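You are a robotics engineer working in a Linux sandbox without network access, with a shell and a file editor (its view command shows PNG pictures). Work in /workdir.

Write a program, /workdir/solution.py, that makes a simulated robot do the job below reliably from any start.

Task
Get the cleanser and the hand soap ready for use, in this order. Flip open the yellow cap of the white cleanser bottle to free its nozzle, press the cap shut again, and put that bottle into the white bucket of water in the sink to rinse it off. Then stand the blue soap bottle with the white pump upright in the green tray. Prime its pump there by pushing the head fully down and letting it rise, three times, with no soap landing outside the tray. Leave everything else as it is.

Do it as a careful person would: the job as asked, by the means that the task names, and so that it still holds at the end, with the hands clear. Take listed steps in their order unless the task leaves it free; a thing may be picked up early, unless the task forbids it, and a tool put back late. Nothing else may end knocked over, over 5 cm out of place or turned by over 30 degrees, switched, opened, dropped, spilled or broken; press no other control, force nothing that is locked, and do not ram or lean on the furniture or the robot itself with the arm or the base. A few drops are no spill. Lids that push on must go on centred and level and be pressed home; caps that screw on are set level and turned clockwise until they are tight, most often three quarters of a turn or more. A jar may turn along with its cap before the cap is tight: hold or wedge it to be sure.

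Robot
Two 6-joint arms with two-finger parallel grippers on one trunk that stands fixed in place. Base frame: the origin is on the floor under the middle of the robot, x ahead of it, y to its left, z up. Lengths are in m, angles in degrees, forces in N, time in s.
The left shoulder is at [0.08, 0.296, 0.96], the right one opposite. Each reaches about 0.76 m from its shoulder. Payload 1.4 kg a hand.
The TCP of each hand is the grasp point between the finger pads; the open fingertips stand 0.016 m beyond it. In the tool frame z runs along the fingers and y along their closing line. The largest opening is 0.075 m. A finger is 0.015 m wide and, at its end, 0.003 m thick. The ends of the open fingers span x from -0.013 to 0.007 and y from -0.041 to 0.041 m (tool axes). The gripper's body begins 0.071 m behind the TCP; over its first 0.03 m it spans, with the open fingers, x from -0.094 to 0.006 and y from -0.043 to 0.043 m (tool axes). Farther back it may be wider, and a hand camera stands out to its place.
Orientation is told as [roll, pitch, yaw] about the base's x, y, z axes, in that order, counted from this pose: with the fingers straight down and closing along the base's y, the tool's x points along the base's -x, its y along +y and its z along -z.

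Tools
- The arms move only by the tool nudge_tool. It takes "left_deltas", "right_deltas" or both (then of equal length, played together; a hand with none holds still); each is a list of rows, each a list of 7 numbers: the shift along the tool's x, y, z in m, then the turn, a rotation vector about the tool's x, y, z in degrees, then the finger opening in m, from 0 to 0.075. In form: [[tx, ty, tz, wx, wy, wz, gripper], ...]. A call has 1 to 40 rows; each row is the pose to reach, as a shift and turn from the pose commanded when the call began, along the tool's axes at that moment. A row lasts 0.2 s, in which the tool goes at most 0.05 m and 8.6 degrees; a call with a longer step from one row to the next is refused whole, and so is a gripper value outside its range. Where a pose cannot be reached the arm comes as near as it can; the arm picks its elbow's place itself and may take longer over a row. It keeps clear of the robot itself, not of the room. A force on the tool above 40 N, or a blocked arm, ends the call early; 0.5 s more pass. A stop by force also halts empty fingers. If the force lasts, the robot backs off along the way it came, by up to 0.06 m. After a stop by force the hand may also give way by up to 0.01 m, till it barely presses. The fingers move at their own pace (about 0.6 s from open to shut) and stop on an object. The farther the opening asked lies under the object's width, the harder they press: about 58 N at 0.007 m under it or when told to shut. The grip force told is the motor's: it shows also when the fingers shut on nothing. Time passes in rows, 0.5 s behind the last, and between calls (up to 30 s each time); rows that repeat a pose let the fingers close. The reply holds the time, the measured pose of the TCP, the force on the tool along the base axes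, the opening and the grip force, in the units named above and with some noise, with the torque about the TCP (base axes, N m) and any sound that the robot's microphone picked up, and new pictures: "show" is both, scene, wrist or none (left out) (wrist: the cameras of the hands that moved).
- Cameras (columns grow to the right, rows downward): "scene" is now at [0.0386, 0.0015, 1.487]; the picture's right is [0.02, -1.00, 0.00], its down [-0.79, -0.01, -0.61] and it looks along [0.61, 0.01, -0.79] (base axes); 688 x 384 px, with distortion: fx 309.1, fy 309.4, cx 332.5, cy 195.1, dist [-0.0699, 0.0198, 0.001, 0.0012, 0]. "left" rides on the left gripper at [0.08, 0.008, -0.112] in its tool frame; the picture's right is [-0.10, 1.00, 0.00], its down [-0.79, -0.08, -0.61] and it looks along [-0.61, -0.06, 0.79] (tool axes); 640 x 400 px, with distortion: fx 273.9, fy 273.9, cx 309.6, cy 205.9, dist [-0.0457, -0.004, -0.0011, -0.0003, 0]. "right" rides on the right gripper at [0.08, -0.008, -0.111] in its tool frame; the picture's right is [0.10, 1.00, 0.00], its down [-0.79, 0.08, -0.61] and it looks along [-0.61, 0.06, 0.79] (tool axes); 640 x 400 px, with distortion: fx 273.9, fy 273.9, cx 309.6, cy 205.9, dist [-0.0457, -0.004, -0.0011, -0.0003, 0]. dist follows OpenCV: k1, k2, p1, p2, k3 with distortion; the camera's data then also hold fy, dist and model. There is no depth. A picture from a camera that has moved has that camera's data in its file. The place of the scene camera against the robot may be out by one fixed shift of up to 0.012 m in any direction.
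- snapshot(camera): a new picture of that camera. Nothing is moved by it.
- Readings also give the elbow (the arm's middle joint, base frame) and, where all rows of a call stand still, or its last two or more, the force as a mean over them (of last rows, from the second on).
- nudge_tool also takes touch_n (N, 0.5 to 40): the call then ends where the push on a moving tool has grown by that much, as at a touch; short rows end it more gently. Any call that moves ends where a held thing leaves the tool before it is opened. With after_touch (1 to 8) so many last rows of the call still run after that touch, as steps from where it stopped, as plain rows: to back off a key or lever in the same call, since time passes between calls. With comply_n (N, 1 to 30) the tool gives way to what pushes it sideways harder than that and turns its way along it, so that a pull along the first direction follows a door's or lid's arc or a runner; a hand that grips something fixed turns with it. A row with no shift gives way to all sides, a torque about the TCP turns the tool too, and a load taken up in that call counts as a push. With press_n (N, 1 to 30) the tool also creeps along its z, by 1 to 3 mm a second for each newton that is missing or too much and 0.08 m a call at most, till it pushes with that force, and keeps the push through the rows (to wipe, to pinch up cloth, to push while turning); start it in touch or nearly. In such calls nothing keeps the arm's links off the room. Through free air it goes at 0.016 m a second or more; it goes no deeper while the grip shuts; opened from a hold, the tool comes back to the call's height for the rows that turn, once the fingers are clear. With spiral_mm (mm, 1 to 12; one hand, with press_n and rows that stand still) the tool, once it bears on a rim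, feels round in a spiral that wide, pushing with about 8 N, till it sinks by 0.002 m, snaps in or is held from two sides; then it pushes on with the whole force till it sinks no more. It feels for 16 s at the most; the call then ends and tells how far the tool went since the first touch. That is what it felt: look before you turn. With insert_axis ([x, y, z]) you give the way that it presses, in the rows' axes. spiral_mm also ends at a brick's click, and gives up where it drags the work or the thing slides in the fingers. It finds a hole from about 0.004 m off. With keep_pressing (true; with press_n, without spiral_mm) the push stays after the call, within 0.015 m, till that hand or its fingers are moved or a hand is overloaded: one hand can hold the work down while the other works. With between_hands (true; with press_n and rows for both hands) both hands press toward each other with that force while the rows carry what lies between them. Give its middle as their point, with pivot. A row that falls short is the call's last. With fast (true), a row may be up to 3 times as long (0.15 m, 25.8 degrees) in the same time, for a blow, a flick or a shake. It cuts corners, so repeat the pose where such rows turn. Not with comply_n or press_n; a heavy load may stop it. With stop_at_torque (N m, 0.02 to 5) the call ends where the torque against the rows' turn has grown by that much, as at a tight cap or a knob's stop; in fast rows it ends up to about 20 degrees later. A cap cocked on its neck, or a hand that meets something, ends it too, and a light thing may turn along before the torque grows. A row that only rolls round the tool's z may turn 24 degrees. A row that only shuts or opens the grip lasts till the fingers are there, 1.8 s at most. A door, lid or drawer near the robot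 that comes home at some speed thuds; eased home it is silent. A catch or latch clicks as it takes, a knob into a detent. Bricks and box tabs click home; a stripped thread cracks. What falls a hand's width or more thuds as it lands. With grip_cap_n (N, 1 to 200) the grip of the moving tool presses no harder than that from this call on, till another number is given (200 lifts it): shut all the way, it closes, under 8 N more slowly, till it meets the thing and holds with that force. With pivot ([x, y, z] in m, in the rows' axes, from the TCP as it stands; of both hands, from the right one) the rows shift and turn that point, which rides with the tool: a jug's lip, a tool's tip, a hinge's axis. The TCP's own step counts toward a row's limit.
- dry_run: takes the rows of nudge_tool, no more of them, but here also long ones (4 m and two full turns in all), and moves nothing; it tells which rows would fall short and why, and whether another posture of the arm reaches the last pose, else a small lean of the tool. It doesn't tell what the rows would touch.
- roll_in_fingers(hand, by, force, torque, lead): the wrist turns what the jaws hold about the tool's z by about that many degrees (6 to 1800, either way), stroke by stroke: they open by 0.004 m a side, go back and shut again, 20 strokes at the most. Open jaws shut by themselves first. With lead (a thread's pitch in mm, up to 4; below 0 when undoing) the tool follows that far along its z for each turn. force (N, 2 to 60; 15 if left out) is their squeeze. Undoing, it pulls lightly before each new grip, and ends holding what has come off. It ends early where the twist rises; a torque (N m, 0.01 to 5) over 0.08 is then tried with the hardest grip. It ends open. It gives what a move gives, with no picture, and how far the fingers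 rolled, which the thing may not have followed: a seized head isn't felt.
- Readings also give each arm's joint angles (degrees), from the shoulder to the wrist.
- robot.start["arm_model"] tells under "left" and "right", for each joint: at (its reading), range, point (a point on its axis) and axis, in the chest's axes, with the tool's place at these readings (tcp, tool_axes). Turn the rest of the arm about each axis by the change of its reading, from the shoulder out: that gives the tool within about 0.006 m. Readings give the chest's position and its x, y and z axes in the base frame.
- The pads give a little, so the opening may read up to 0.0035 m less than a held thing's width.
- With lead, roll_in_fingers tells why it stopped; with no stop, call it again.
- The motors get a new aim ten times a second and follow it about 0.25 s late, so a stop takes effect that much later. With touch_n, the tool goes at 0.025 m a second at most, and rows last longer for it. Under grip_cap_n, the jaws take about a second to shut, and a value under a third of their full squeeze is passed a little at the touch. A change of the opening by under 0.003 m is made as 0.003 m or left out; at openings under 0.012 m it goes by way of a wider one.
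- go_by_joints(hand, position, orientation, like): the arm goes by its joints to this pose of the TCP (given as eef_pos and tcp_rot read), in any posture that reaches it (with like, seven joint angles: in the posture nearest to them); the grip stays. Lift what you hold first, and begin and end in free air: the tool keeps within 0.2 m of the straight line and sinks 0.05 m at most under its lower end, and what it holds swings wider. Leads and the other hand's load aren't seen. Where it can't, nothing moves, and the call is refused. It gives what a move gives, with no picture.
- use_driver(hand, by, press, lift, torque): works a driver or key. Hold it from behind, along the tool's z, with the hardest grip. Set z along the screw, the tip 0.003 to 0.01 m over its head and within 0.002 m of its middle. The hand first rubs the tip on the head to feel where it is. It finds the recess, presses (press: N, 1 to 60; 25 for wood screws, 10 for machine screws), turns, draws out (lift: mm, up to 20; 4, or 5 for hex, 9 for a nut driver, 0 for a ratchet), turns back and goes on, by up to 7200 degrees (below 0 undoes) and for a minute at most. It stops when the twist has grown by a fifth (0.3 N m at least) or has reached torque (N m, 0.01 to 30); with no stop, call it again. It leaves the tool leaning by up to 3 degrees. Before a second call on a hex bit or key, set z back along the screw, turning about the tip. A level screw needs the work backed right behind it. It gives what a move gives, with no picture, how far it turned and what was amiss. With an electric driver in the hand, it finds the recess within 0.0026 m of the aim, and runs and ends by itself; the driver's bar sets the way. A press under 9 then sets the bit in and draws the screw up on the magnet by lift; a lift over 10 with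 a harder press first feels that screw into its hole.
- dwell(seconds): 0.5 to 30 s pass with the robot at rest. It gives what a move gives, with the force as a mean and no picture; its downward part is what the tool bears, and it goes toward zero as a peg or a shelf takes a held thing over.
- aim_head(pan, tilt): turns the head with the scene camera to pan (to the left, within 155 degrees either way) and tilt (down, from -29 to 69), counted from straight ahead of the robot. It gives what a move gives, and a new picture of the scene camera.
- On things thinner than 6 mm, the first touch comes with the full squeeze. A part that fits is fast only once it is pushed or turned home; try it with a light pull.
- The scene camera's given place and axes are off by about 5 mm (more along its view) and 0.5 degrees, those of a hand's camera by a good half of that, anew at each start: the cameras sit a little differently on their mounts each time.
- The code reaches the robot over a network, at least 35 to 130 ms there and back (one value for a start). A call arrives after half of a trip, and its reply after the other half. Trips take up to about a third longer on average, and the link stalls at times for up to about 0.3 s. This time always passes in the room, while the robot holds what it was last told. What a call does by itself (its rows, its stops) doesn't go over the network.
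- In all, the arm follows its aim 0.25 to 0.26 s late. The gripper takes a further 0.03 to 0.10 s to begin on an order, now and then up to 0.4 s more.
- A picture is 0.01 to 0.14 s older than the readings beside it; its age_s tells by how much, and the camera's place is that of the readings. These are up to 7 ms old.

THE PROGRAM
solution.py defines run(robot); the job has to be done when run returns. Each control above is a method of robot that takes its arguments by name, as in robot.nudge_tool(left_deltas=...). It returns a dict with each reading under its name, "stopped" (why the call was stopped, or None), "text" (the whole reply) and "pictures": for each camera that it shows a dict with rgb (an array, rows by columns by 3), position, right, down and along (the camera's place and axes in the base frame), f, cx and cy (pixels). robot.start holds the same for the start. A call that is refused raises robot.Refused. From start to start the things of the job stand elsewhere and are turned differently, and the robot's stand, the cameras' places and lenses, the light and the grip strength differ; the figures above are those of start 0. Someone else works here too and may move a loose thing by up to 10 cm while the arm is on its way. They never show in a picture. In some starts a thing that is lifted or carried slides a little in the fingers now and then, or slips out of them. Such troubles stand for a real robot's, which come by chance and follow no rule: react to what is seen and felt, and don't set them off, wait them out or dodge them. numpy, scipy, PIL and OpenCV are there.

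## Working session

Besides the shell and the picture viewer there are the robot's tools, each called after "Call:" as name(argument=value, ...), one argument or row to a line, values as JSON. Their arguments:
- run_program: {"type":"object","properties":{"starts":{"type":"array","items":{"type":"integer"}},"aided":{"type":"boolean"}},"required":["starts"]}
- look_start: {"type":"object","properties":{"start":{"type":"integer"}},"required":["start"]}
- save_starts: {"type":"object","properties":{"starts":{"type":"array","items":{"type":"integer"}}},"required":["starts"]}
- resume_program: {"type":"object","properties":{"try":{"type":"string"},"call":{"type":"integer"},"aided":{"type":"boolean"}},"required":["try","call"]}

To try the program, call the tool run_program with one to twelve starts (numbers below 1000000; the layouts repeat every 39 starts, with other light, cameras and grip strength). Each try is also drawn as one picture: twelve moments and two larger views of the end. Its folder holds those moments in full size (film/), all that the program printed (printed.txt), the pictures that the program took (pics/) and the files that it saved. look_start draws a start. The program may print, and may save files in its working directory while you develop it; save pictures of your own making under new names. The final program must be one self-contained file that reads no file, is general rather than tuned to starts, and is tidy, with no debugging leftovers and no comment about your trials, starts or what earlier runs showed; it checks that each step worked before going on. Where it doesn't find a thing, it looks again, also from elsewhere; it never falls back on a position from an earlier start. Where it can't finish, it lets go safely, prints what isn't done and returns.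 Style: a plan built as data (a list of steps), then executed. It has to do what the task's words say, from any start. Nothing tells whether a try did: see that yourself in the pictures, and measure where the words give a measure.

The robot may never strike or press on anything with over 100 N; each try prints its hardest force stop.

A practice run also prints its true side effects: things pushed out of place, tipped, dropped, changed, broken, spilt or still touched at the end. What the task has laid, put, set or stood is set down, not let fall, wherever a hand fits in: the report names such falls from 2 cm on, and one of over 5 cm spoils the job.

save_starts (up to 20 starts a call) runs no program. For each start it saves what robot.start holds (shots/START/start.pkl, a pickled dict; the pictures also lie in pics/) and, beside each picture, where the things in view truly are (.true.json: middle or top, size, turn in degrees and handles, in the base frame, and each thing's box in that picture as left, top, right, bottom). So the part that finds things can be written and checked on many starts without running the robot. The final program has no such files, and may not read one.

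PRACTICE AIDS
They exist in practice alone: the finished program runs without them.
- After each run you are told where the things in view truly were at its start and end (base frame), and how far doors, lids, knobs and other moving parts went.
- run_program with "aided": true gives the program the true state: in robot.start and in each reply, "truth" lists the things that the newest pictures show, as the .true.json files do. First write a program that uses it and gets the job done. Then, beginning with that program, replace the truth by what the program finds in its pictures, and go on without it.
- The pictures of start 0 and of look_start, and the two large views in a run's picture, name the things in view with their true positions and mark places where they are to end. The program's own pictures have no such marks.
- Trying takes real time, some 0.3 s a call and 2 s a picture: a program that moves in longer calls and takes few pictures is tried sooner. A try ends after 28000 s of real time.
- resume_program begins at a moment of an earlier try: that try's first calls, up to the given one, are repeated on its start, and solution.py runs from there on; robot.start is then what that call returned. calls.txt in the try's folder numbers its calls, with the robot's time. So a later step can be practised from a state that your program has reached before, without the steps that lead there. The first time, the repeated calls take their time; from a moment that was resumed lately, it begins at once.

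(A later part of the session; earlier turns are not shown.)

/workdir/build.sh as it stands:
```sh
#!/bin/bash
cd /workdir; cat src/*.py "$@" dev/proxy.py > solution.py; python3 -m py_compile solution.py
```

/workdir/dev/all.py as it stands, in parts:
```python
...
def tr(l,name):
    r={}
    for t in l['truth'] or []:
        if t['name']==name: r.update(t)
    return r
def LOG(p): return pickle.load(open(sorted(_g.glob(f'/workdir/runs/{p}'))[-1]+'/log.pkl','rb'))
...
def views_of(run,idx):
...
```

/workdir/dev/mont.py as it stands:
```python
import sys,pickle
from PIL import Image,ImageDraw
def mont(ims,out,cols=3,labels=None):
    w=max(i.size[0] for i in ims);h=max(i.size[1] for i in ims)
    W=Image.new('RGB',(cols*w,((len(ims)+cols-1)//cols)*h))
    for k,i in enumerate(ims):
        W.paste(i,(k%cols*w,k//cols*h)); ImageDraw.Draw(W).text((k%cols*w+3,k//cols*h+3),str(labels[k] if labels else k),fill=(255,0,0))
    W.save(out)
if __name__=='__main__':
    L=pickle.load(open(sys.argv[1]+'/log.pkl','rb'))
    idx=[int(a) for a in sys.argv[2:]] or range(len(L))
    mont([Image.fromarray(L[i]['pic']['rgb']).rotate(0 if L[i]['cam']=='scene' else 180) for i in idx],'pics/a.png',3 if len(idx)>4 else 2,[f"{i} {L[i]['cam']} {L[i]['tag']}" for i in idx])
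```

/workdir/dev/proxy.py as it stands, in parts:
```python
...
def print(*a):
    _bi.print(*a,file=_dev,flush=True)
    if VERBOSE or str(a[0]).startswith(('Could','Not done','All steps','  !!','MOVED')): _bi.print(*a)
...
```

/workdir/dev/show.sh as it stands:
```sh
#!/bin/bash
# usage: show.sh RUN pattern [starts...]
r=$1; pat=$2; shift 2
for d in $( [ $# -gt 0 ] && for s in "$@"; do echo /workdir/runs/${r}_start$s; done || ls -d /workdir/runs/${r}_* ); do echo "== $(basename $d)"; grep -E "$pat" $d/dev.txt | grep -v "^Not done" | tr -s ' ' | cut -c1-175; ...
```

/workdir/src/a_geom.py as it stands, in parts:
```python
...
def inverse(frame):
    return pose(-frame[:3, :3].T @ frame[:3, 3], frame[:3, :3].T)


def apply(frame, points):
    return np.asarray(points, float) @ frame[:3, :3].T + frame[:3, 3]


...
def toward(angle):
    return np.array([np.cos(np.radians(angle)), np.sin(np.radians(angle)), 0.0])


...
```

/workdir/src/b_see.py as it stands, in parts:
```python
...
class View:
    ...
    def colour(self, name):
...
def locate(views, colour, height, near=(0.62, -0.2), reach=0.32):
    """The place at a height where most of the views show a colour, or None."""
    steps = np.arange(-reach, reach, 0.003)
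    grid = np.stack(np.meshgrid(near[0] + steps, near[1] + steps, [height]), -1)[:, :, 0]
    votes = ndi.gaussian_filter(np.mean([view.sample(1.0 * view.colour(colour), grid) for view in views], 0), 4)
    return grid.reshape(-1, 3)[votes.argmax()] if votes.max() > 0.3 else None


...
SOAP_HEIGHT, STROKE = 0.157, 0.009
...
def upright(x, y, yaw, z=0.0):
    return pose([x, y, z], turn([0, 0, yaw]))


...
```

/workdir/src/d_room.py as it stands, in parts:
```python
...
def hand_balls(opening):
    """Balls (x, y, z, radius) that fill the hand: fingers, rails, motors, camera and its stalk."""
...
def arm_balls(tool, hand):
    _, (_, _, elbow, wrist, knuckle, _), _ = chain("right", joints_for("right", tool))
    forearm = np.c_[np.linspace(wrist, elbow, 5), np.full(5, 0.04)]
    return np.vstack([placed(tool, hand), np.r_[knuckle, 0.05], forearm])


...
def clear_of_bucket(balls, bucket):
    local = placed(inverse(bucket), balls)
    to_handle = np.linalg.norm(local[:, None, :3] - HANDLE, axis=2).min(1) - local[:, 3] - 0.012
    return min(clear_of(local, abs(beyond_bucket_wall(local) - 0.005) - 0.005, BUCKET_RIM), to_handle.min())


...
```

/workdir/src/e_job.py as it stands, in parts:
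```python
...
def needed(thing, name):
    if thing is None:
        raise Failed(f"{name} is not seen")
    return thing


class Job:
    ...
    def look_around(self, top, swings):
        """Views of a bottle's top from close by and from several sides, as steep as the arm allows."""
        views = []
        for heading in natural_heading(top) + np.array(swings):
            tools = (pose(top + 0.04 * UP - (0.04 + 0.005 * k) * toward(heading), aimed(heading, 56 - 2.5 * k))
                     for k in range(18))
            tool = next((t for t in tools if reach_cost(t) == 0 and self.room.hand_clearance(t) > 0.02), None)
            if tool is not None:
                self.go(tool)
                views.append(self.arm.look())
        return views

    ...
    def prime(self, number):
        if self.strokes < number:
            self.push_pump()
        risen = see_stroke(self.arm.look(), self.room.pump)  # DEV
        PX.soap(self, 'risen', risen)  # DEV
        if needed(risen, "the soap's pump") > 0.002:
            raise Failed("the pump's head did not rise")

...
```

Call:
run_program(
  starts=[3,2,38],
  aided=true,
)

```text
start 3: the program ran to its end; ended at 226 s after 138 calls; force stops 0; side effects: none; picture: runs/021_start3/film.png
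truly, at the start (base frame, m): cream cleanser flip lid middle [0.542, -0.198, 1.038], turned to -0.0 degrees (shut 0.0, open 150.0); cream cleanser middle [0.542, -0.198, 0.931], turned 174.0 degrees; bucket middle [0.653, 0.079, 0.751], turned -84.0 degrees; hand soap bottle middle [0.643, -0.205, 0.894], turned 136.0 degrees; peg tray top [0.488, -0.373, 0.918], turned -4.0 degrees; hand soap pump middle [0.646, -0.206, 0.976], slid to -0.0 (shut 0.0, open 0.009); peg tray middle [0.488, -0.373, 0.934], turned -4.0 degrees; soil level dial middle [0.581, -0.554, 1.024], turned to 76.0 degrees (shut 0.0, open 114.0); washer lid middle [0.267, -0.811, 0.911], turned to -0.0 degrees (shut 0.0, open 103.0); wash temperature dial middle [0.581, -0.662, 1.024], turned to 76.0 degrees (shut 0.0, open 114.0); outlet test button middle [0.663, 0.493, 1.168], slid to -0.0 (shut 0.0, open 0.002); outlet reset button middle [0.663, 0.493, 1.177], slid to -0.0 (shut 0.0, open 0.002); night light middle [0.664, 0.48, 1.216], turned 0.0 degrees; measuring cup middle [0.727, 0.412, 0.957], turned -63.0 degrees
truly, at the end (base frame, m): cream cleanser flip lid middle [0.691, 0.071, 0.836], turned to -0.0 degrees (shut 0.0, open 150.0); cream cleanser middle [0.691, 0.07, 0.729], turned -145.0 degrees; bucket middle [0.653, 0.079, 0.751], turned -84.0 degrees; hand soap bottle middle [0.466, -0.378, 0.984], turned 151.0 degrees; peg tray top [0.488, -0.373, 0.918], turned -4.0 degrees; hand soap pump middle [0.47, -0.378, 1.066], slid to -0.0 (shut 0.0, open 0.009); peg tray middle [0.488, -0.373, 0.934], turned -4.0 degrees; soil level dial middle [0.581, -0.554, 1.024], turned to 76.0 degrees (shut 0.0, open 114.0); wash temperature dial middle [0.581, -0.662, 1.024], turned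 to 76.0 degrees (shut 0.0, open 114.0); washer lid middle [0.267, -0.811, 0.911], turned to -0.0 degrees (shut 0.0, open 103.0)
truly, parts that move: cream cleanser flip lid turns from 0 (shut) to 150 (open) degrees: -0 at the start, -0 to 143.8 on the way, -0 at the end; hand soap pump slides from 0 (shut) to 9 (open) mm: -0 at the start, -0 to 9 on the way, -0 at the end; soil level dial turns from 0 (shut) to 114 (open) degrees: 76 at the start, 76 to 76 on the way, 76 at the end; washer lid turns from 0 (shut) to 103 (open) degrees: -0 at the start, -0 to -0 on the way, -0 at the end; wash temperature dial turns from 0 (shut) to 114 (open) degrees: 76 at the start, 76 to 76 on the way, 76 at the end; outlet test button slides from 0 (shut) to 2 (open) mm: -0 at the start, -0 to -0 on the way, -0 at the end; outlet reset button slides from 0 (shut) to 2 (open) mm: -0 at the start, -0 to -0 on the way, -0 at the end; washer cycle dial turns from 0 (shut) to 225 (open) degrees: 0 at the start, 0 to 0 on the way, 0 at the end
All steps are done.

start 2: the program ran to its end; ended at 274 s after 174 calls; force stops 0; side effects: none; picture: runs/021_start2/film.png
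truly, at the start (base frame, m): cream cleanser flip lid middle [0.633, -0.205, 1.038], turned to -0.0 degrees (shut 0.0, open 150.0); cream cleanser middle [0.633, -0.205, 0.931], turned -26.0 degrees; bucket middle [0.653, 0.079, 0.751], turned -84.0 degrees; hand soap bottle middle [0.776, -0.218, 0.894], turned -86.0 degrees; hand soap pump middle [0.774, -0.215, 0.976], slid to -0.0 (shut 0.0, open 0.009); peg tray middle [0.546, -0.383, 0.934], turned -179.0 degrees; bucket handle middle [0.667, -0.056, 0.886], turned to -0.0 degrees (shut 0.0, open 164.0); tall plastic cup middle [0.665, -0.132, 0.695], turned -90.0 degrees; soil level dial middle [0.581, -0.554, 1.024], turned to 76.0 degrees (shut 0.0, open 114.0)
truly, at the end (base frame, m): cream cleanser flip lid middle [0.673, 0.097, 0.836], turned to 0.0 degrees (shut 0.0, open 150.0); cream cleanser middle [0.673, 0.098, 0.729], turned 54.0 degrees; bucket middle [0.653, 0.079, 0.751], turned -84.0 degrees; hand soap bottle middle [0.541, -0.393, 0.984], turned -46.0 degrees; peg tray top [0.546, -0.383, 0.918], turned -178.0 degrees; hand soap pump middle [0.538, -0.391, 1.066], slid to -0.0 (shut 0.0, open 0.009); soil level dial middle [0.581, -0.554, 1.024], turned to 76.0 degrees (shut 0.0, open 114.0); peg tray middle [0.546, -0.383, 0.934], turned -178.0 degrees; wash temperature dial middle [0.581, -0.662, 1.024], turned to 76.0 degrees (shut 0.0, open 114.0); washer lid middle [0.267, -0.811, 0.911], turned to -0.0 degrees (shut 0.0, open 103.0); washer cycle dial middle [0.577, -0.815, 1.015], turned to 0.0 degrees (shut 0.0, open 225.0)
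truly, parts that move: cream cleanser flip lid turns from 0 (shut) to 150 (open) degrees: -0 at the start, -0 to 150 on the way, 0 at the end; hand soap pump slides from 0 (shut) to 9 (open) mm: -0 at the start, -0 to 9 on the way, -0 at the end; bucket handle turns from 0 (shut) to 164 (open) degrees: -0 at the start, -0 to -0 on the way, -0 at the end; soil level dial turns from 0 (shut) to 114 (open) degrees: 76 at the start, 76 to 76 on the way, 76 at the end; outlet test button slides from 0 (shut) to 2 (open) mm: -0 at the start, -0 to -0 on the way, -0 at the end; outlet reset button slides from 0 (shut) to 2 (open) mm: -0 at the start, -0 to -0 on the way, -0 at the end; wash temperature dial turns from 0 (shut) to 114 (open) degrees: 76 at the start, 76 to 76 on the way, 76 at the end; washer lid turns from 0 (shut) to 103 (open) degrees: -0 at the start, -0 to -0 on the way, -0 at the end
Could not make pump stroke 1 of 3: the pump's head did not rise
All steps are done.

start 38: the program ran to its end; ended at 166 s after 93 calls; force stops 0; side effects: none; picture: runs/021_start38/film.png
truly, at the start (base frame, m): cream cleanser flip lid middle [0.61, -0.213, 1.038], turned to -0.0 degrees (shut 0.0, open 150.0); cream cleanser middle [0.61, -0.213, 0.931], turned 12.0 degrees; bucket middle [0.653, 0.079, 0.751], turned -84.0 degrees; hand soap bottle middle [0.776, -0.218, 0.894], turned -86.0 degrees; peg tray top [0.6, -0.359, 0.918], turned -2.0 degrees; hand soap pump middle [0.774, -0.215, 0.976], slid to -0.0 (shut 0.0, open 0.009); peg tray middle [0.6, -0.359, 0.934], turned -2.0 degrees; bucket handle middle [0.667, -0.056, 0.886], turned to -0.0 degrees (shut 0.0, open 164.0); tall plastic cup middle [0.665, -0.132, 0.695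], turned -90.0 degrees; soil level dial middle [0.581, -0.554, 1.024], turned to 76.0 degrees (shut 0.0, open 114.0)
truly, at the end (base frame, m): cream cleanser flip lid middle [0.676, 0.097, 0.836], turned to -0.0 degrees (shut 0.0, open 150.0); cream cleanser middle [0.676, 0.097, 0.729], turned 54.0 degrees; bucket middle [0.653, 0.079, 0.751], turned -84.0 degrees; hand soap bottle middle [0.776, -0.218, 0.894], turned -86.0 degrees; peg tray top [0.6, -0.359, 0.918], turned -2.0 degrees; hand soap pump middle [0.774, -0.215, 0.976], slid to -0.0 (shut 0.0, open 0.009); soil level dial middle [0.581, -0.554, 1.024], turned to 76.0 degrees (shut 0.0, open 114.0); wash temperature dial middle [0.581, -0.662, 1.024], turned to 76.0 degrees (shut 0.0, open 114.0); peg tray middle [0.6, -0.359, 0.934], turned -2.0 degrees; washer lid middle [0.267, -0.811, 0.911], turned to -0.0 degrees (shut 0.0, open 103.0)
truly, parts that move: cream cleanser flip lid turns from 0 (shut) to 150 (open) degrees: -0 at the start, -0 to 138.9 on the way, -0 at the end; hand soap pump slides from 0 (shut) to 9 (open) mm: -0 at the start, -0 to -0 on the way, -0 at the end; bucket handle turns from 0 (shut) to 164 (open) degrees: -0 at the start, -0 to -0 on the way, -0 at the end; soil level dial turns from 0 (shut) to 114 (open) degrees: 76 at the start, 76 to 76 on the way, 76 at the end; swivel spout turns from -35 (shut) to 60 (open) degrees: 35.5 at the start, 35.5 to 35.5 on the way, 35.5 at the end; wash temperature dial turns from 0 (shut) to 114 (open) degrees: 76 at the start, 76 to 76 on the way, 76 at the end; washer lid turns from 0 (shut) to 103 (open) degrees: -0 at the start, -0 to -0 on the way, -0 at the end; washer cycle dial turns from 0 (shut) to 225 (open) degrees: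 0 at the start, 0 to 0 on the way, 0 at the end
Could not find the soap: the soap is not seen
Could not find the soap: the soap is not seen
Not done: find the soap; stand the soap in the tray; make pump stroke 1 of 3; make pump stroke 2 of 3; make pump stroke 3 of 3; take the hands clear
```

```bash
cd /workdir && dev/show.sh 021 "^  [PH] |Could|collar|risen|cpu"
```

```text
== 021_start2
collar grip -1 7 cost 0.16 clear 0.010 nozzle 113
 H 112 err [ 0.1 -2.3 5.8] axis true [1. 0.] seen [-0. 0.] nozzle 0 [0.988, 1.12] 0.026
 H 114 err [ 1.4 -1. -0.1] axis true [-1. 0.] seen [0. 0.] nozzle -1 [0.918, 1.051] 0.026
 P 133 [-29. 47.] seen 0.01 true 0.009 0 [ 0.5 0.4 -7. ] [ -2.5 -0.2 -22.3] w 0.0209 0.0209 noz -179 lag 0.103 [0.54]
 S 136 risen 0.003 err [-0.8 0.1 2.2] nozzle -2 [0.546, -0.394, 0.984] 0 [0.62]
Could not make pump stroke 1 of 3: the pump's head did not rise
 S 149 risen 0.0015 err [-1.5 -0.8 1.8] nozzle -2 [0.546, -0.394, 0.984] 0 [0.46]
 P 158 [-29. 47.] seen 0.01 true 0.009 0 [-0.8 -0.3 -6. ] [ -3.9 -0.2 -21.7] w 0.0209 0.0209 noz -179 lag 0.101 [0.57]
 S 161 risen 0.0005 err [ 4. -1.1 2. ] nozzle -1 [0.541, -0.393, 0.984] 0 [0.67]
 P 170 [-29. 47.] seen 0.0095 true 0.009 0 [ 0.3 -0.1 -3.6] [ -1.9 -1.1 -19. ] w 0.0209 0.0209 noz -179 lag 0.106 [0.59]
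 S 173 risen 0.001 err [ 2.7 -2.6 1. ] nozzle -1 [0.541, -0.393, 0.984] 0 [0.67]
cpu 23
== 021_start3
collar grip -33 20 cost 0.04 clear 0.013 nozzle 9
 H 89 err [ 0.4 -1.2 6. ] axis true [-1. 0.] seen [-1. -0.] nozzle 1 [0.986, 1.118] 0.0259
 H 91 err [0.2 1.8 0.5] axis true [-1. 1.] seen [0. 0.] nozzle 2 [0.918, 1.051] 0.0259
 P 111 [-4. 52.] seen 0.01 true 0.009 0 [-0.1 0.3 -5.3] [ -2.2 -0.3 -18.8] w 0.0209 0.0209 noz 0 lag 0.088 [0.49]
 S 114 risen 0.001 err [-1. -1. 3.9] nozzle 6 [0.47, -0.379, 0.984] 0 [0.58]
 P 123 [-4. 52.] seen 0.01 true 0.009 0 [-0. 0.5 -6.7] [ -2.8 -0.2 -19.6] w 0.0209 0.0209 noz 0 lag 0.088 [0.48]
 S 126 risen 0.002 err [-1. -0.2 3.9] nozzle 6 [0.47, -0.379, 0.984] 0 [0.59]
 P 134 [-4. 52.] seen 0.01 true 0.009 0 [-0.1 0.2 -7.4] [ -3.2 0.3 -20.7] w 0.0209 0.0209 noz 0 lag 0.087 [0.48]
 S 137 risen 0.001 err [ 3.2 -0.5 4.2] nozzle 6 [0.466, -0.378, 0.984] 0 [0.64]
cpu 20
== 021_start38
Could not find the soap: the soap is not seen
Could not find the soap: the soap is not seen
cpu 16
```

```bash
cd /workdir && tail -8 runs/021_start38/dev.txt | cut -c1-200; python3 - <<'E'
import sys; sys.path.insert(0,'/workdir/dev')
from all import *
L=LOG('021_start38'); print([(i,l['cam'][0],l['n']) for i,l in enumerate(L)][-9:])
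V,D=views_of('021_start38',range(len(L)-4,len(L)))
ims=[]
for v in V:
    im=np.clip(v.rgb,0,255).astype(np.uint8); m=v.colour('soap'); e=m&~ndi.binary_erosion(m); im[e]=(255,0,0)
    ims.append(Image.fromarray(im).rotate(180*(v.l['cam']!='scene')).resize((560,350)))
mont(ims,'/workdir/pics/a.png',2,list('abcd'))
E
```

```text
  tray 72 [ 7. -9.] 1
  S 72 from head err [-12.6  -0.3   0.7] nozzle -113 [0.776, -0.218, 0.894] 0 []
Could not find the soap: the soap is not seen
  tray 83 [  6. -10.] 0
  S 83 from head err [-9.6 -0.3  0.7] nozzle -113 [0.776, -0.218, 0.894] 0 []
Could not find the soap: the soap is not seen
Not done: find the soap; stand the soap in the tray; make pump stroke 1 of 3; make pump stroke 2 of 3; make pump stroke 3 of 3; take the hands clear
cpu 16
[(24, 's', 71), (25, 's', 72), (26, 'r', 74), (27, 'r', 76), (28, 'r', 78), (29, 's', 83), (30, 'r', 85), (31, 'r', 87), (32, 'r', 89)]
```

View /workdir/pics/a.png

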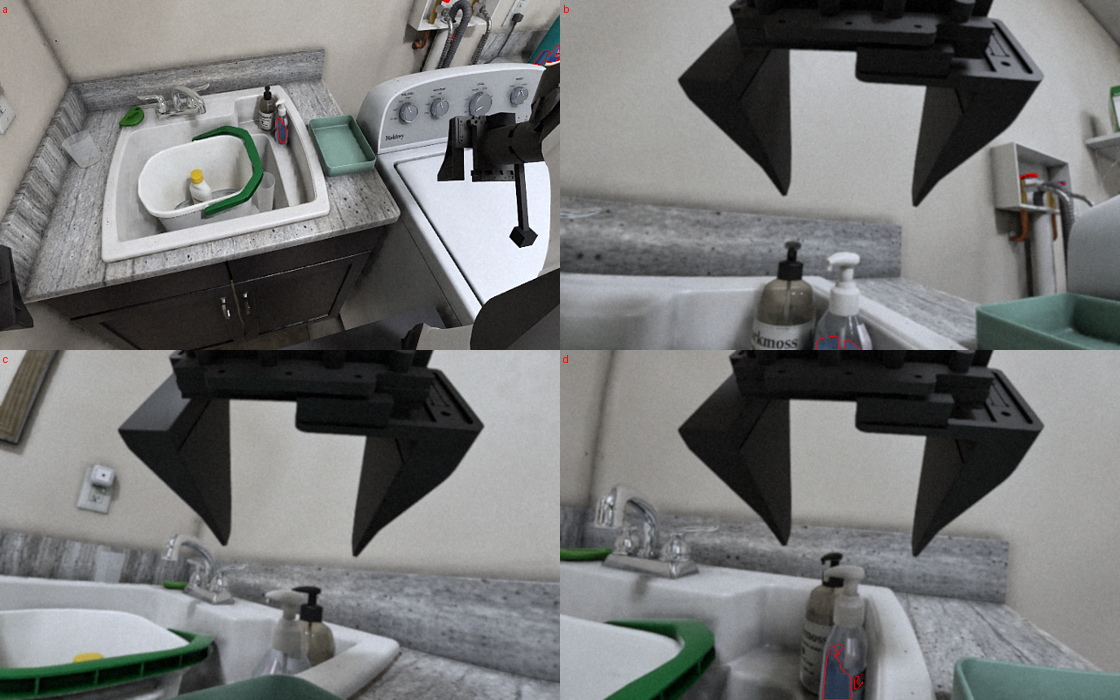

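```bash
cd /workdir && python3 - <<'E'
p='src/e_job.py'; s=open(p).read()
s=s.replace("(0.04 + 0.005 * k) * toward(heading)","(0.04 + 0.009 * k) * toward(heading)")
s=s.replace('''if needed(risen, "the soap's pump") > 0.002:''','''if needed(risen, "the soap's pump") > STROKE / 2:''')
open(p,'w').write(s)
p='src/b_see.py'; s=open(p).read()
s=s.replace("if votes.max() > 0.3 else None","if votes.max() > 0.22 else None")
open(p,'w').write(s)
E
./build.sh
```

```text
(no output)
```

Call:
run_program(
  starts=[38,0,1,11,24,34],
  aided=true,
)

```text
start 38: the program ran to its end; ended at 253 s after 159 calls; force stops 0; side effects: none; picture: runs/022_start38/film.png
truly, at the start (base frame, m): cream cleanser flip lid middle [0.61, -0.213, 1.038], turned to -0.0 degrees (shut 0.0, open 150.0); cream cleanser middle [0.61, -0.213, 0.931], turned 12.0 degrees; bucket middle [0.653, 0.079, 0.751], turned -84.0 degrees; hand soap bottle middle [0.776, -0.218, 0.894], turned -86.0 degrees; peg tray top [0.6, -0.359, 0.918], turned -2.0 degrees; hand soap pump middle [0.774, -0.215, 0.976], slid to -0.0 (shut 0.0, open 0.009); peg tray middle [0.6, -0.359, 0.934], turned -2.0 degrees; bucket handle middle [0.667, -0.056, 0.886], turned to -0.0 degrees (shut 0.0, open 164.0); tall plastic cup middle [0.665, -0.132, 0.695], turned -90.0 degrees; soil level dial middle [0.581, -0.554, 1.024], turned to 76.0 degrees (shut 0.0, open 114.0)
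truly, at the end (base frame, m): cream cleanser flip lid middle [0.668, 0.1, 0.836], turned to -0.0 degrees (shut 0.0, open 150.0); cream cleanser middle [0.668, 0.1, 0.729], turned 63.0 degrees; bucket middle [0.653, 0.079, 0.751], turned -84.0 degrees; hand soap bottle middle [0.587, -0.357, 0.984], turned -41.0 degrees; peg tray top [0.6, -0.36, 0.918], turned -2.0 degrees; hand soap pump middle [0.584, -0.356, 1.066], slid to -0.0 (shut 0.0, open 0.009); soil level dial middle [0.581, -0.554, 1.024], turned to 76.0 degrees (shut 0.0, open 114.0); wash temperature dial middle [0.581, -0.662, 1.024], turned to 76.0 degrees (shut 0.0, open 114.0); peg tray middle [0.6, -0.36, 0.934], turned -2.0 degrees; washer lid middle [0.267, -0.811, 0.911], turned to -0.0 degrees (shut 0.0, open 103.0); washer cycle dial middle [0.577, -0.815, 1.015], turned to 0.0 degrees (shut 0.0, open 225.0)
truly, parts that move: cream cleanser flip lid turns from 0 (shut) to 150 (open) degrees: -0 at the start, -0 to 140.4 on the way, -0 at the end; hand soap pump slides from 0 (shut) to 9 (open) mm: -0 at the start, -0 to 9 on the way, -0 at the end; bucket handle turns from 0 (shut) to 164 (open) degrees: -0 at the start, -0 to -0 on the way, -0 at the end; soil level dial turns from 0 (shut) to 114 (open) degrees: 76 at the start, 76 to 76 on the way, 76 at the end; swivel spout turns from -35 (shut) to 60 (open) degrees: 35.5 at the start, 35.5 to 35.5 on the way, 35.5 at the end; wash temperature dial turns from 0 (shut) to 114 (open) degrees: 76 at the start, 76 to 76 on the way, 76 at the end; washer lid turns from 0 (shut) to 103 (open) degrees: -0 at the start, -0 to -0 on the way, -0 at the end; washer cycle dial turns from 0 (shut) to 225 (open) degrees: 0 at the start, 0 to 0 on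 the way, 0 at the end
  !! 132 stopped in row 15 (right hand): the arm was blocked; the commanded pose is now the measured one
Could not make pump stroke 3 of 3: stopped in row 15 (right hand): the arm was blocked; the commanded pose is now the measured one
  !! 154 stopped in row 15 (right hand): the arm was blocked; the commanded pose is now the measured one
Could not make pump stroke 3 of 3: stopped in row 15 (right hand): the arm was blocked; the commanded pose is now the measured one
Not done: make pump stroke 3 of 3; take the hands clear

start 0: the program ran to its end; ended at 254 s after 154 calls; force stops 0; side effects: none; picture: runs/022_start0/film.png
truly, at the start (base frame, m): cream cleanser flip lid middle [0.622, -0.207, 1.038], turned to -0.0 degrees (shut 0.0, open 150.0); cream cleanser middle [0.622, -0.207, 0.931], turned -59.0 degrees; bucket middle [0.653, 0.079, 0.751], turned -84.0 degrees; hand soap bottle middle [0.724, -0.214, 0.894], turned -161.0 degrees; hand soap pump middle [0.727, -0.212, 0.976], slid to -0.0 (shut 0.0, open 0.009); peg tray middle [0.5, -0.365, 0.934], turned 0.0 degrees; bucket handle middle [0.667, -0.056, 0.886], turned to -0.0 degrees (shut 0.0, open 164.0); tall plastic cup middle [0.665, -0.132, 0.695], turned -90.0 degrees; soil level dial middle [0.581, -0.554, 1.024], turned to 76.0 degrees (shut 0.0, open 114.0)
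truly, at the end (base frame, m): cream cleanser flip lid middle [0.652, 0.098, 0.836], turned to 0.0 degrees (shut 0.0, open 150.0); cream cleanser middle [0.652, 0.098, 0.729], turned 69.0 degrees; bucket middle [0.653, 0.079, 0.751], turned -84.0 degrees; hand soap bottle middle [0.487, -0.366, 0.984], turned 165.0 degrees; peg tray top [0.5, -0.365, 0.918], turned 0.0 degrees; hand soap pump middle [0.49, -0.366, 1.066], slid to -0.0 (shut 0.0, open 0.009); peg tray middle [0.5, -0.365, 0.934], turned 0.0 degrees; soil level dial middle [0.581, -0.554, 1.024], turned to 76.0 degrees (shut 0.0, open 114.0); wash temperature dial middle [0.581, -0.662, 1.024], turned to 76.0 degrees (shut 0.0, open 114.0); washer lid middle [0.267, -0.811, 0.911], turned to -0.0 degrees (shut 0.0, open 103.0)
truly, parts that move: cream cleanser flip lid turns from 0 (shut) to 150 (open) degrees: -0 at the start, -0 to 149.7 on the way, 0 at the end; hand soap pump slides from 0 (shut) to 9 (open) mm: -0 at the start, -0 to 9 on the way, -0 at the end; bucket handle turns from 0 (shut) to 164 (open) degrees: -0 at the start, -0 to -0 on the way, -0 at the end; soil level dial turns from 0 (shut) to 114 (open) degrees: 76 at the start, 76 to 76 on the way, 76 at the end; outlet test button slides from 0 (shut) to 2 (open) mm: -0 at the start, -0 to -0 on the way, -0 at the end; swivel spout turns from -35 (shut) to 60 (open) degrees: 35.5 at the start, 35.5 to 35.5 on the way, 35.5 at the end; wash temperature dial turns from 0 (shut) to 114 (open) degrees: 76 at the start, 76 to 76 on the way, 76 at the end; washer lid turns from 0 (shut) to 103 (open) degrees: -0 at the start, -0 to -0 on the way, -0 at the end
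All steps are done.

start 1: the program ran to its end; ended at 225 s after 141 calls; force stops 0; side effects: none; picture: runs/022_start1/film.png
truly, at the start (base frame, m): cream cleanser flip lid middle [0.613, -0.207, 1.038], turned to -0.0 degrees (shut 0.0, open 150.0); cream cleanser middle [0.613, -0.207, 0.931], turned 10.0 degrees; bucket middle [0.753, 0.079, 0.751], turned -84.0 degrees; hand soap bottle middle [0.78, -0.218, 0.894], turned 119.0 degrees; hand soap pump middle [0.782, -0.22, 0.976], slid to -0.0 (shut 0.0, open 0.009); peg tray middle [0.571, -0.371, 0.934], turned -179.0 degrees; measuring cup middle [0.827, 0.412, 0.957], turned -63.0 degrees
truly, at the end (base frame, m): cream cleanser flip lid middle [0.724, -0.003, 0.836], turned to -0.0 degrees (shut 0.0, open 150.0); cream cleanser middle [0.724, -0.003, 0.729], turned 30.0 degrees; bucket middle [0.747, 0.075, 0.751], turned -82.0 degrees; hand soap bottle middle [0.527, -0.366, 0.984], turned 135.0 degrees; hand soap pump middle [0.53, -0.368, 1.066], slid to -0.0 (shut 0.0, open 0.009); peg tray middle [0.571, -0.371, 0.934], turned -179.0 degrees; washer lid middle [0.367, -0.811, 0.911], turned to -0.0 degrees (shut 0.0, open 103.0); soil level dial middle [0.681, -0.554, 1.024], turned to 76.0 degrees (shut 0.0, open 114.0); wash temperature dial middle [0.681, -0.662, 1.024], turned to 76.0 degrees (shut 0.0, open 114.0)
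truly, parts that move: cream cleanser flip lid turns from 0 (shut) to 150 (open) degrees: -0 at the start, -0 to 141.7 on the way, -0 at the end; hand soap pump slides from 0 (shut) to 9 (open) mm: -0 at the start, -0 to 9 on the way, -0 at the end; outlet test button slides from 0 (shut) to 2 (open) mm: -0 at the start, -0 to -0 on the way, -0 at the end; soil level dial turns from 0 (shut) to 114 (open) degrees: 76 at the start, 76 to 76 on the way, 76 at the end; swivel spout turns from -35 (shut) to 60 (open) degrees: 35.5 at the start, 35.5 to 35.5 on the way, 35.5 at the end; washer lid turns from 0 (shut) to 103 (open) degrees: -0 at the start, -0 to -0 on the way, -0 at the end; wash temperature dial turns from 0 (shut) to 114 (open) degrees: 76 at the start, 76 to 76 on the way, 76 at the end; bucket handle turns from 0 (shut) to 164 (open) degrees: -0 at the start, -0 to -0 on the way, -0 at the end
All steps are done.

start 11: the program ran to its end; ended at 210 s after 129 calls; force stops 0; side effects: none; picture: runs/022_start11/film.png
truly, at the start (base frame, m): cream cleanser flip lid middle [0.651, -0.22, 1.038], turned to -0.0 degrees (shut 0.0, open 150.0); cream cleanser middle [0.651, -0.22, 0.931], turned -12.0 degrees; bucket middle [0.703, 0.079, 0.751], turned -84.0 degrees; hand soap bottle middle [0.809, -0.2, 0.894], turned 101.0 degrees; hand soap pump middle [0.81, -0.203, 0.976], slid to -0.0 (shut 0.0, open 0.009); peg tray middle [0.55, -0.365, 0.934], turned 0.0 degrees; soil level dial middle [0.631, -0.554, 1.024], turned to 76.0 degrees (shut 0.0, open 114.0)
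truly, at the end (base frame, m): cream cleanser flip lid middle [0.682, -0.003, 0.836], turned to -0.0 degrees (shut 0.0, open 150.0); cream cleanser middle [0.682, -0.003, 0.729], turned 54.0 degrees; bucket middle [0.701, 0.077, 0.751], turned -83.0 degrees; hand soap bottle middle [0.511, -0.362, 0.984], turned 140.0 degrees; hand soap pump middle [0.514, -0.363, 1.066], slid to -0.0 (shut 0.0, open 0.009); peg tray middle [0.55, -0.365, 0.934], turned 0.0 degrees; soil level dial middle [0.631, -0.554, 1.024], turned to 76.0 degrees (shut 0.0, open 114.0); washer lid middle [0.317, -0.811, 0.911], turned to -0.0 degrees (shut 0.0, open 103.0); wash temperature dial middle [0.631, -0.662, 1.024], turned to 76.0 degrees (shut 0.0, open 114.0)
truly, parts that move: cream cleanser flip lid turns from 0 (shut) to 150 (open) degrees: -0 at the start, -0 to 142.9 on the way, -0 at the end; hand soap pump slides from 0 (shut) to 9 (open) mm: -0 at the start, -0 to 9 on the way, -0 at the end; soil level dial turns from 0 (shut) to 114 (open) degrees: 76 at the start, 76 to 76 on the way, 76 at the end; wash temperature dial turns from 0 (shut) to 114 (open) degrees: 76 at the start, 76 to 76 on the way, 76 at the end; bucket handle turns from 0 (shut) to 164 (open) degrees: -0 at the start, -0 to -0 on the way, -0 at the end; washer lid turns from 0 (shut) to 103 (open) degrees: -0 at the start, -0 to -0 on the way, -0 at the end; swivel spout turns from -35 (shut) to 60 (open) degrees: 35.5 at the start, 35.5 to 35.5 on the way, 35.5 at the end; castile soap pump slides from 0 (shut) to 9 (open) mm: -0 at the start, -0 to -0 on the way, -0 at the end
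All steps are done.

start 24: the program ran to its end; ended at 259 s after 163 calls; force stops 0; side effects: none; picture: runs/022_start24/film.png
truly, at the start (base frame, m): cream cleanser flip lid middle [0.591, -0.205, 1.038], turned to -0.0 degrees (shut 0.0, open 150.0); cream cleanser middle [0.591, -0.205, 0.931], turned -93.0 degrees; bucket middle [0.603, 0.079, 0.751], turned -84.0 degrees; hand soap bottle middle [0.697, -0.204, 0.894], turned 143.0 degrees; peg tray top [0.557, -0.378, 0.918], turned 179.0 degrees; hand soap pump middle [0.7, -0.205, 0.976], slid to -0.0 (shut 0.0, open 0.009); soil level dial middle [0.531, -0.554, 1.024], turned to 76.0 degrees (shut 0.0, open 114.0); peg tray middle [0.557, -0.378, 0.934], turned 179.0 degrees; wash temperature dial middle [0.531, -0.662, 1.024], turned to 76.0 degrees (shut 0.0, open 114.0); washer lid middle [0.217, -0.811, 0.911], turned to -0.0 degrees (shut 0.0, open 103.0); outlet test button middle [0.613, 0.493, 1.168], slid to -0.0 (shut 0.0, open 0.002); outlet reset button middle [0.613, 0.493, 1.177], slid to -0.0 (shut 0.0, open 0.002); measuring cup middle [0.677, 0.412, 0.957], turned -63.0 degrees; night light middle [0.614, 0.48, 1.216], turned 0.0 degrees
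truly, at the end (base frame, m): cream cleanser flip lid middle [0.6, 0.092, 0.836], turned to -0.0 degrees (shut 0.0, open 150.0); cream cleanser middle [0.601, 0.092, 0.729], turned -115.0 degrees; bucket middle [0.603, 0.079, 0.751], turned -84.0 degrees; hand soap bottle middle [0.517, -0.375, 0.984], turned 143.0 degrees; hand soap pump middle [0.52, -0.376, 1.066], slid to -0.0 (shut 0.0, open 0.009); soil level dial middle [0.531, -0.554, 1.024], turned to 76.0 degrees (shut 0.0, open 114.0); wash temperature dial middle [0.531, -0.662, 1.024], turned to 76.0 degrees (shut 0.0, open 114.0); peg tray middle [0.557, -0.378, 0.934], turned 179.0 degrees; washer lid middle [0.217, -0.811, 0.911], turned to -0.0 degrees (shut 0.0, open 103.0); washer cycle dial middle [0.527, -0.815, 1.015], turned to 0.0 degrees (shut 0.0, open 225.0); night light middle [0.614, 0.48, 1.216], turned 0.0 degrees
truly, parts that move: cream cleanser flip lid turns from 0 (shut) to 150 (open) degrees: -0 at the start, -0 to 147.5 on the way, -0 at the end; hand soap pump slides from 0 (shut) to 9 (open) mm: -0 at the start, -0 to 9 on the way, -0 at the end; soil level dial turns from 0 (shut) to 114 (open) degrees: 76 at the start, 76 to 76 on the way, 76 at the end; wash temperature dial turns from 0 (shut) to 114 (open) degrees: 76 at the start, 76 to 76 on the way, 76 at the end; washer lid turns from 0 (shut) to 103 (open) degrees: -0 at the start, -0 to -0 on the way, -0 at the end; outlet test button slides from 0 (shut) to 2 (open) mm: -0 at the start, -0 to -0 on the way, -0 at the end; outlet reset button slides from 0 (shut) to 2 (open) mm: -0 at the start, -0 to -0 on the way, -0 at the end; washer cycle dial turns from 0 (shut) to 225 (open) degrees: 0 at the start, 0 to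 0 on the way, 0 at the end
All steps are done.

start 34: the program ran to its end; ended at 212 s after 136 calls; force stops 0; side effects: none; picture: runs/022_start34/film.png
truly, at the start (base frame, m): cream cleanser flip lid middle [0.547, -0.258, 1.038], turned to -0.0 degrees (shut 0.0, open 150.0); cream cleanser middle [0.547, -0.258, 0.931], turned 149.0 degrees; bucket middle [0.581, 0.023, 0.751], turned -171.0 degrees; hand soap bottle middle [0.687, -0.27, 0.894], turned 68.0 degrees; peg tray top [0.481, -0.409, 0.918], turned 170.0 degrees; hand soap pump middle [0.687, -0.273, 0.976], slid to -0.0 (shut 0.0, open 0.009); peg tray middle [0.481, -0.409, 0.934], turned 170.0 degrees; soil level dial middle [0.531, -0.604, 1.024], turned to 76.0 degrees (shut 0.0, open 114.0); bucket handle middle [0.446, 0.003, 0.886], turned to -0.0 degrees (shut 0.0, open 164.0); measuring cup middle [0.677, 0.362, 0.957], turned -63.0 degrees; wash temperature dial middle [0.531, -0.712, 1.024], turned to 76.0 degrees (shut 0.0, open 114.0); washer lid middle [0.217, -0.861, 0.911], turned to -0.0 degrees (shut 0.0, open 103.0)
truly, at the end (base frame, m): cream cleanser flip lid middle [0.646, 0.027, 0.836], turned to -0.0 degrees (shut 0.0, open 150.0); cream cleanser middle [0.646, 0.027, 0.729], turned -168.0 degrees; bucket middle [0.581, 0.023, 0.751], turned -171.0 degrees; hand soap bottle middle [0.452, -0.404, 0.984], turned 138.0 degrees; hand soap pump middle [0.455, -0.406, 1.066], slid to -0.0 (shut 0.0, open 0.009); peg tray middle [0.481, -0.409, 0.934], turned 170.0 degrees; soil level dial middle [0.531, -0.604, 1.024], turned to 76.0 degrees (shut 0.0, open 114.0); wash temperature dial middle [0.531, -0.712, 1.024], turned to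 76.0 degrees (shut 0.0, open 114.0); outlet test button middle [0.613, 0.443, 1.168], slid to -0.0 (shut 0.0, open 0.002); outlet reset button middle [0.613, 0.443, 1.177], slid to -0.0 (shut 0.0, open 0.002); night light middle [0.614, 0.43, 1.216], turned 0.0 degrees; washer lid middle [0.217, -0.861, 0.911], turned to -0.0 degrees (shut 0.0, open 103.0)
truly, parts that move: cream cleanser flip lid turns from 0 (shut) to 150 (open) degrees: -0 at the start, -0 to 147.8 on the way, -0 at the end; hand soap pump slides from 0 (shut) to 9 (open) mm: -0 at the start, -0 to 9 on the way, -0 at the end; soil level dial turns from 0 (shut) to 114 (open) degrees: 76 at the start, 76 to 76 on the way, 76 at the end; bucket handle turns from 0 (shut) to 164 (open) degrees: -0 at the start, -0 to -0 on the way, -0 at the end; wash temperature dial turns from 0 (shut) to 114 (open) degrees: 76 at the start, 76 to 76 on the way, 76 at the end; washer lid turns from 0 (shut) to 103 (open) degrees: -0 at the start, -0 to -0 on the way, -0 at the end; washer cycle dial turns from 0 (shut) to 225 (open) degrees: 0 at the start, 0 to 0 on the way, 0 at the end; outlet test button slides from 0 (shut) to 2 (open) mm: -0 at the start, -0 to -0 on the way, -0 at the end
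All steps are done.
```

```bash
cd /workdir; dev/show.sh 022 "^  [P] " 38 1 11; dev/show.sh 022 "bucket plan|collar"; dev/show.sh 022 "lifted|down|in bucket" 1 24
```

```text
== 022_start38
 P 113 [-30. 42.] seen 0.01 true 0.009 0 [-0.5 -1.2 -7.1] [ -2.4 -0.6 -23.4] w 0.021 0.021 noz -178 lag 0.113 [0.46]
 P 122 [-30. 42.] seen 0.01 true 0.009 0 [ 0.1 -0.7 -6.8] [ -1.8 -0. -22.6] w 0.021 0.021 noz -178 lag 0.114 [0.48]
== 022_start1
 P 113 [-29. 47.] seen 0.009000000000000001 true 0.009 0 [-1.2 -0.1 -6.7] [ -3.7 -0.7 -21.9] w 0.0211 0.0211 noz 1 lag 0.097 [0.54]
 P 125 [-29. 47.] seen 0.009000000000000001 true 0.009 0 [ 2.2 0.3 -8.6] [ -1.1 0.1 -23.7] w 0.0211 0.0211 noz 1 lag 0.099 [0.55]
 P 137 [-29. 47.] seen 0.0075 true 0.009 0 [-0.7 0.4 -1.9] [ -3.1 -0.3 -17.6] w 0.0211 0.0211 noz 1 lag 0.100 [0.46]
== 022_start11
 P 107 [-20. 49.] seen 0.01 true 0.009 0 [ 1. 0.2 -6.6] [ -1.6 0.2 -20.8] w 0.0209 0.0209 noz 0 lag 0.095 [0.54]
 P 115 [-20. 49.] seen 0.0095 true 0.009 0 [-0.1 -0.2 -6.5] [ -2.8 -0.1 -20.8] w 0.0209 0.0209 noz 0 lag 0.095 [0.53]
 P 125 [-20. 49.] seen 0.009000000000000001 true 0.009 0 [-0.3 -0.6 -6.4] [ -3. -0.2 -20.5] w 0.0209 0.0209 noz 0 lag 0.095 [0.55]
== 022_start0
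bucket plan dip 27 [ 0.644 0.105 64.435 -3.96 ] clear 0.015
collar grip -0 21 cost 0.00 clear 0.014 nozzle 32
== 022_start1
bucket plan dip 35 [ 0.711 -0.011 23.114 -3.595] clear -0.003
collar grip -1 23 cost 0.10 clear 0.010 nozzle -31
== 022_start11
bucket plan dip 40 [ 0.666 -0.012 27.806 -4.424] clear -0.001
collar grip 4 10 cost 0.03 clear 0.018 nozzle -64
== 022_start24
bucket plan dip 30 [ 0.6 0.109 69.396 -0.407] clear 0.033
collar grip 1 21 cost 0.01 clear 0.014 nozzle -13
== 022_start34
bucket plan dip 30 [ 0.667 0.027 10.853 -0.399] clear 0.048
collar grip -49 20 cost 0.07 clear 0.014 nozzle -47
== 022_start38
bucket plan dip 27 [ 0.655 0.104 57.623 -3.394] clear 0.016
collar grip -1 7 cost 0.21 clear 0.009 nozzle 113
== 022_start1
 T 64 lid -0.0 [0.605, -0.207, 1.037] 11.0 1 lifted at [ 0.61 -0.204 1.134] err [-0.2 0.3 3.1] F 4.6 lag 0.055 w 0.0417 [0.753, 0.079, 0.751]
 T 66 lid -0.0 [0.717, -0.002, 0.749] 27.0 5 down at [ 0.712 -0.002 0.844] err [ 1.5 8.6 18.3] F -2.1 lag 0.036 w 0.0417 [0.751, 0.078, 0.751]
 T 67 lid -0.0 [0.717, -0.002, 0.749] 27.0 5 in bucket at [ 0.712 -0.002 0.844] err [ 1.5 8.6 18.3] F -2.1 lag 0.036 w 0.0417 [0.751, 0.078, 0.751]
 T 88 lid -0.0 [0.724, -0.003, 0.729] 30.0 0 lifted at [ 0.705 -0.219 1.099] err [ 0.2 2.4 -6.4] F 1.4 lag 0.040 w 0.0257 [0.747, 0.075, 0.751]
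 T 89 lid -0.0 [0.724, -0.003, 0.729] 30.0 0 lifted at [ 0.53 -0.364 1.107] err [ 0.9 -0.4 2.1] F 2.1 lag 0.017 w 0.0257 [0.747, 0.075, 0.751]
 T 92 lid -0.0 [0.724, -0.003, 0.729] 30.0 0 down at [ 0.532 -0.366 1.042] err [ 2.3 -1.8 2.9] F -1.1 lag 0.013 w 0.0257 [0.747, 0.075, 0.751]
== 022_start24
 T 32 lid -0.0 [0.587, -0.207, 0.931] -165.0 0 down at [ 0.585 -0.204 1.024] err [-2.3 1.2 -0.7] F -0.5 lag 0.006 w 0.0415 [0.603, 0.079, 0.751]
 T 86 lid 0.1 [0.574, -0.206, 1.035] -165.0 4 lifted at [ 0.584 -0.2 1.136] err [0.9 1.4 4.4] F 6.2 lag 0.054 w 0.0418 [0.603, 0.079, 0.751]
 T 88 lid -0.0 [0.603, 0.095, 0.73] -115.0 2 down at [0.602 0.11 0.832] err [1.9 0.5 5.6] F -1.2 lag 0.018 w 0.0415 [0.603, 0.079, 0.751]
 T 89 lid -0.0 [0.603, 0.095, 0.73] -115.0 2 in bucket at [0.602 0.11 0.832] err [1.9 0.5 5.6] F -1.2 lag 0.018 w 0.0415 [0.603, 0.079, 0.751]
 T 111 lid -0.0 [0.601, 0.092, 0.729] -115.0 0 lifted at [ 0.621 -0.212 1.101] err [ 1.7 1.4 -4.8] F 2.3 lag 0.034 w 0.0260 [0.603, 0.079, 0.751]
 T 112 lid -0.0 [0.601, 0.092, 0.729] -115.0 0 lifted at [ 0.513 -0.375 1.104] err [ 1.5 0.2 -0.7] F 1.9 lag 0.020 w 0.0260 [0.603, 0.079, 0.751]
 T 115 lid -0.0 [0.601, 0.092, 0.729] -115.0 0 down at [ 0.513 -0.377 1.037] err [ 1.7 -1.2 4. ] F -0.9 lag 0.015 w 0.0260 [0.603, 0.079, 0.751]
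```

```bash
cd /workdir && head -1 runs/022_start1/dev.txt; head -1 runs/022_start11/dev.txt; dev/show.sh 022 "in bucket" 11; python3 - <<'E'
import sys; sys.path.insert(0,'/workdir/dev')
from all import *
ims=[]
for run,n in(('022_start1',67),('022_start11',0)):
    L=LOG(run); 
    i=[k for k,l in enumerate(L) if l['cam']=='right' and l['state']['right_eef_pos'][2]<.9][0]
    (v,),D=views_of(run,[i]); ims.append(Image.fromarray(np.clip(v.rgb,0,255).astype(np.uint8)).rotate(180))
    b=tr(L[i],'bucket'); B=upright(*(np.array(b['centre'])+D)[:2],b['yaw'],D[2])
    balls=arm_balls(v.tool,hand_balls(.042)); c=[clear_of_bucket(balls[k:k+1],B) for k in range(len(balls))]
    for k in np.argsort(c)[:4]: print(k,round(c[k],4),apply(inverse(v.tool),balls[k,:3]),apply(inverse(B),balls[k,:3]))
mont(ims,'/workdir/pics/a.png',2,list('ab'))
E
```

```text
off [-0.   1.1 -1.8  2.6  0.9  0.2] mount [ 0.8  0.8 -6.8] D [-3.4  2.3 -0.6] tab -2 bucket ([-2.0, -1.0], -1.7) tray ([5.0, -1.0], 0.5) front 0.547
off [-0.   0.9 -1.7  1.4  0.6 -0. ] mount [ 2.4 -0.5 -3.8] D [ 0.4  1.7 -0.4] tab -4 bucket ([-2.0, 1.0], -1.7) tray ([-1.0, -2.0], -1.1) front 0.49
== 022_start11
 T 66 lid -0.0 [0.669, -0.001, 0.742] 32.0 6 in bucket at [ 0.669 -0.002 0.843] err [ 2.9 10.1 14.8] F -1.6 lag 0.021 w 0.0418 [0.702, 0.079, 0.751]
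6 -0.0016 [-0.008  0.035 -0.066] [ 0.063 -0.104  0.884]
25 -0.0014 [ 0.02  -0.    -0.118] [ 0.115 -0.149  0.885]
15 -0.0005 [-0.008 -0.035 -0.066] [ 0.129 -0.082  0.884]
24 0.0009 [ 0.005 -0.    -0.118] [ 0.113 -0.142  0.898]
25 0.0002 [ 0.02   0.    -0.118] [ 0.121 -0.144  0.89 ]
6 0.0008 [-0.008  0.035 -0.066] [ 0.066 -0.102  0.886]
15 0.0032 [-0.008 -0.035 -0.066] [ 0.131 -0.076  0.885]
24 0.0038 [ 0.005  0.    -0.118] [ 0.118 -0.136  0.903]
```

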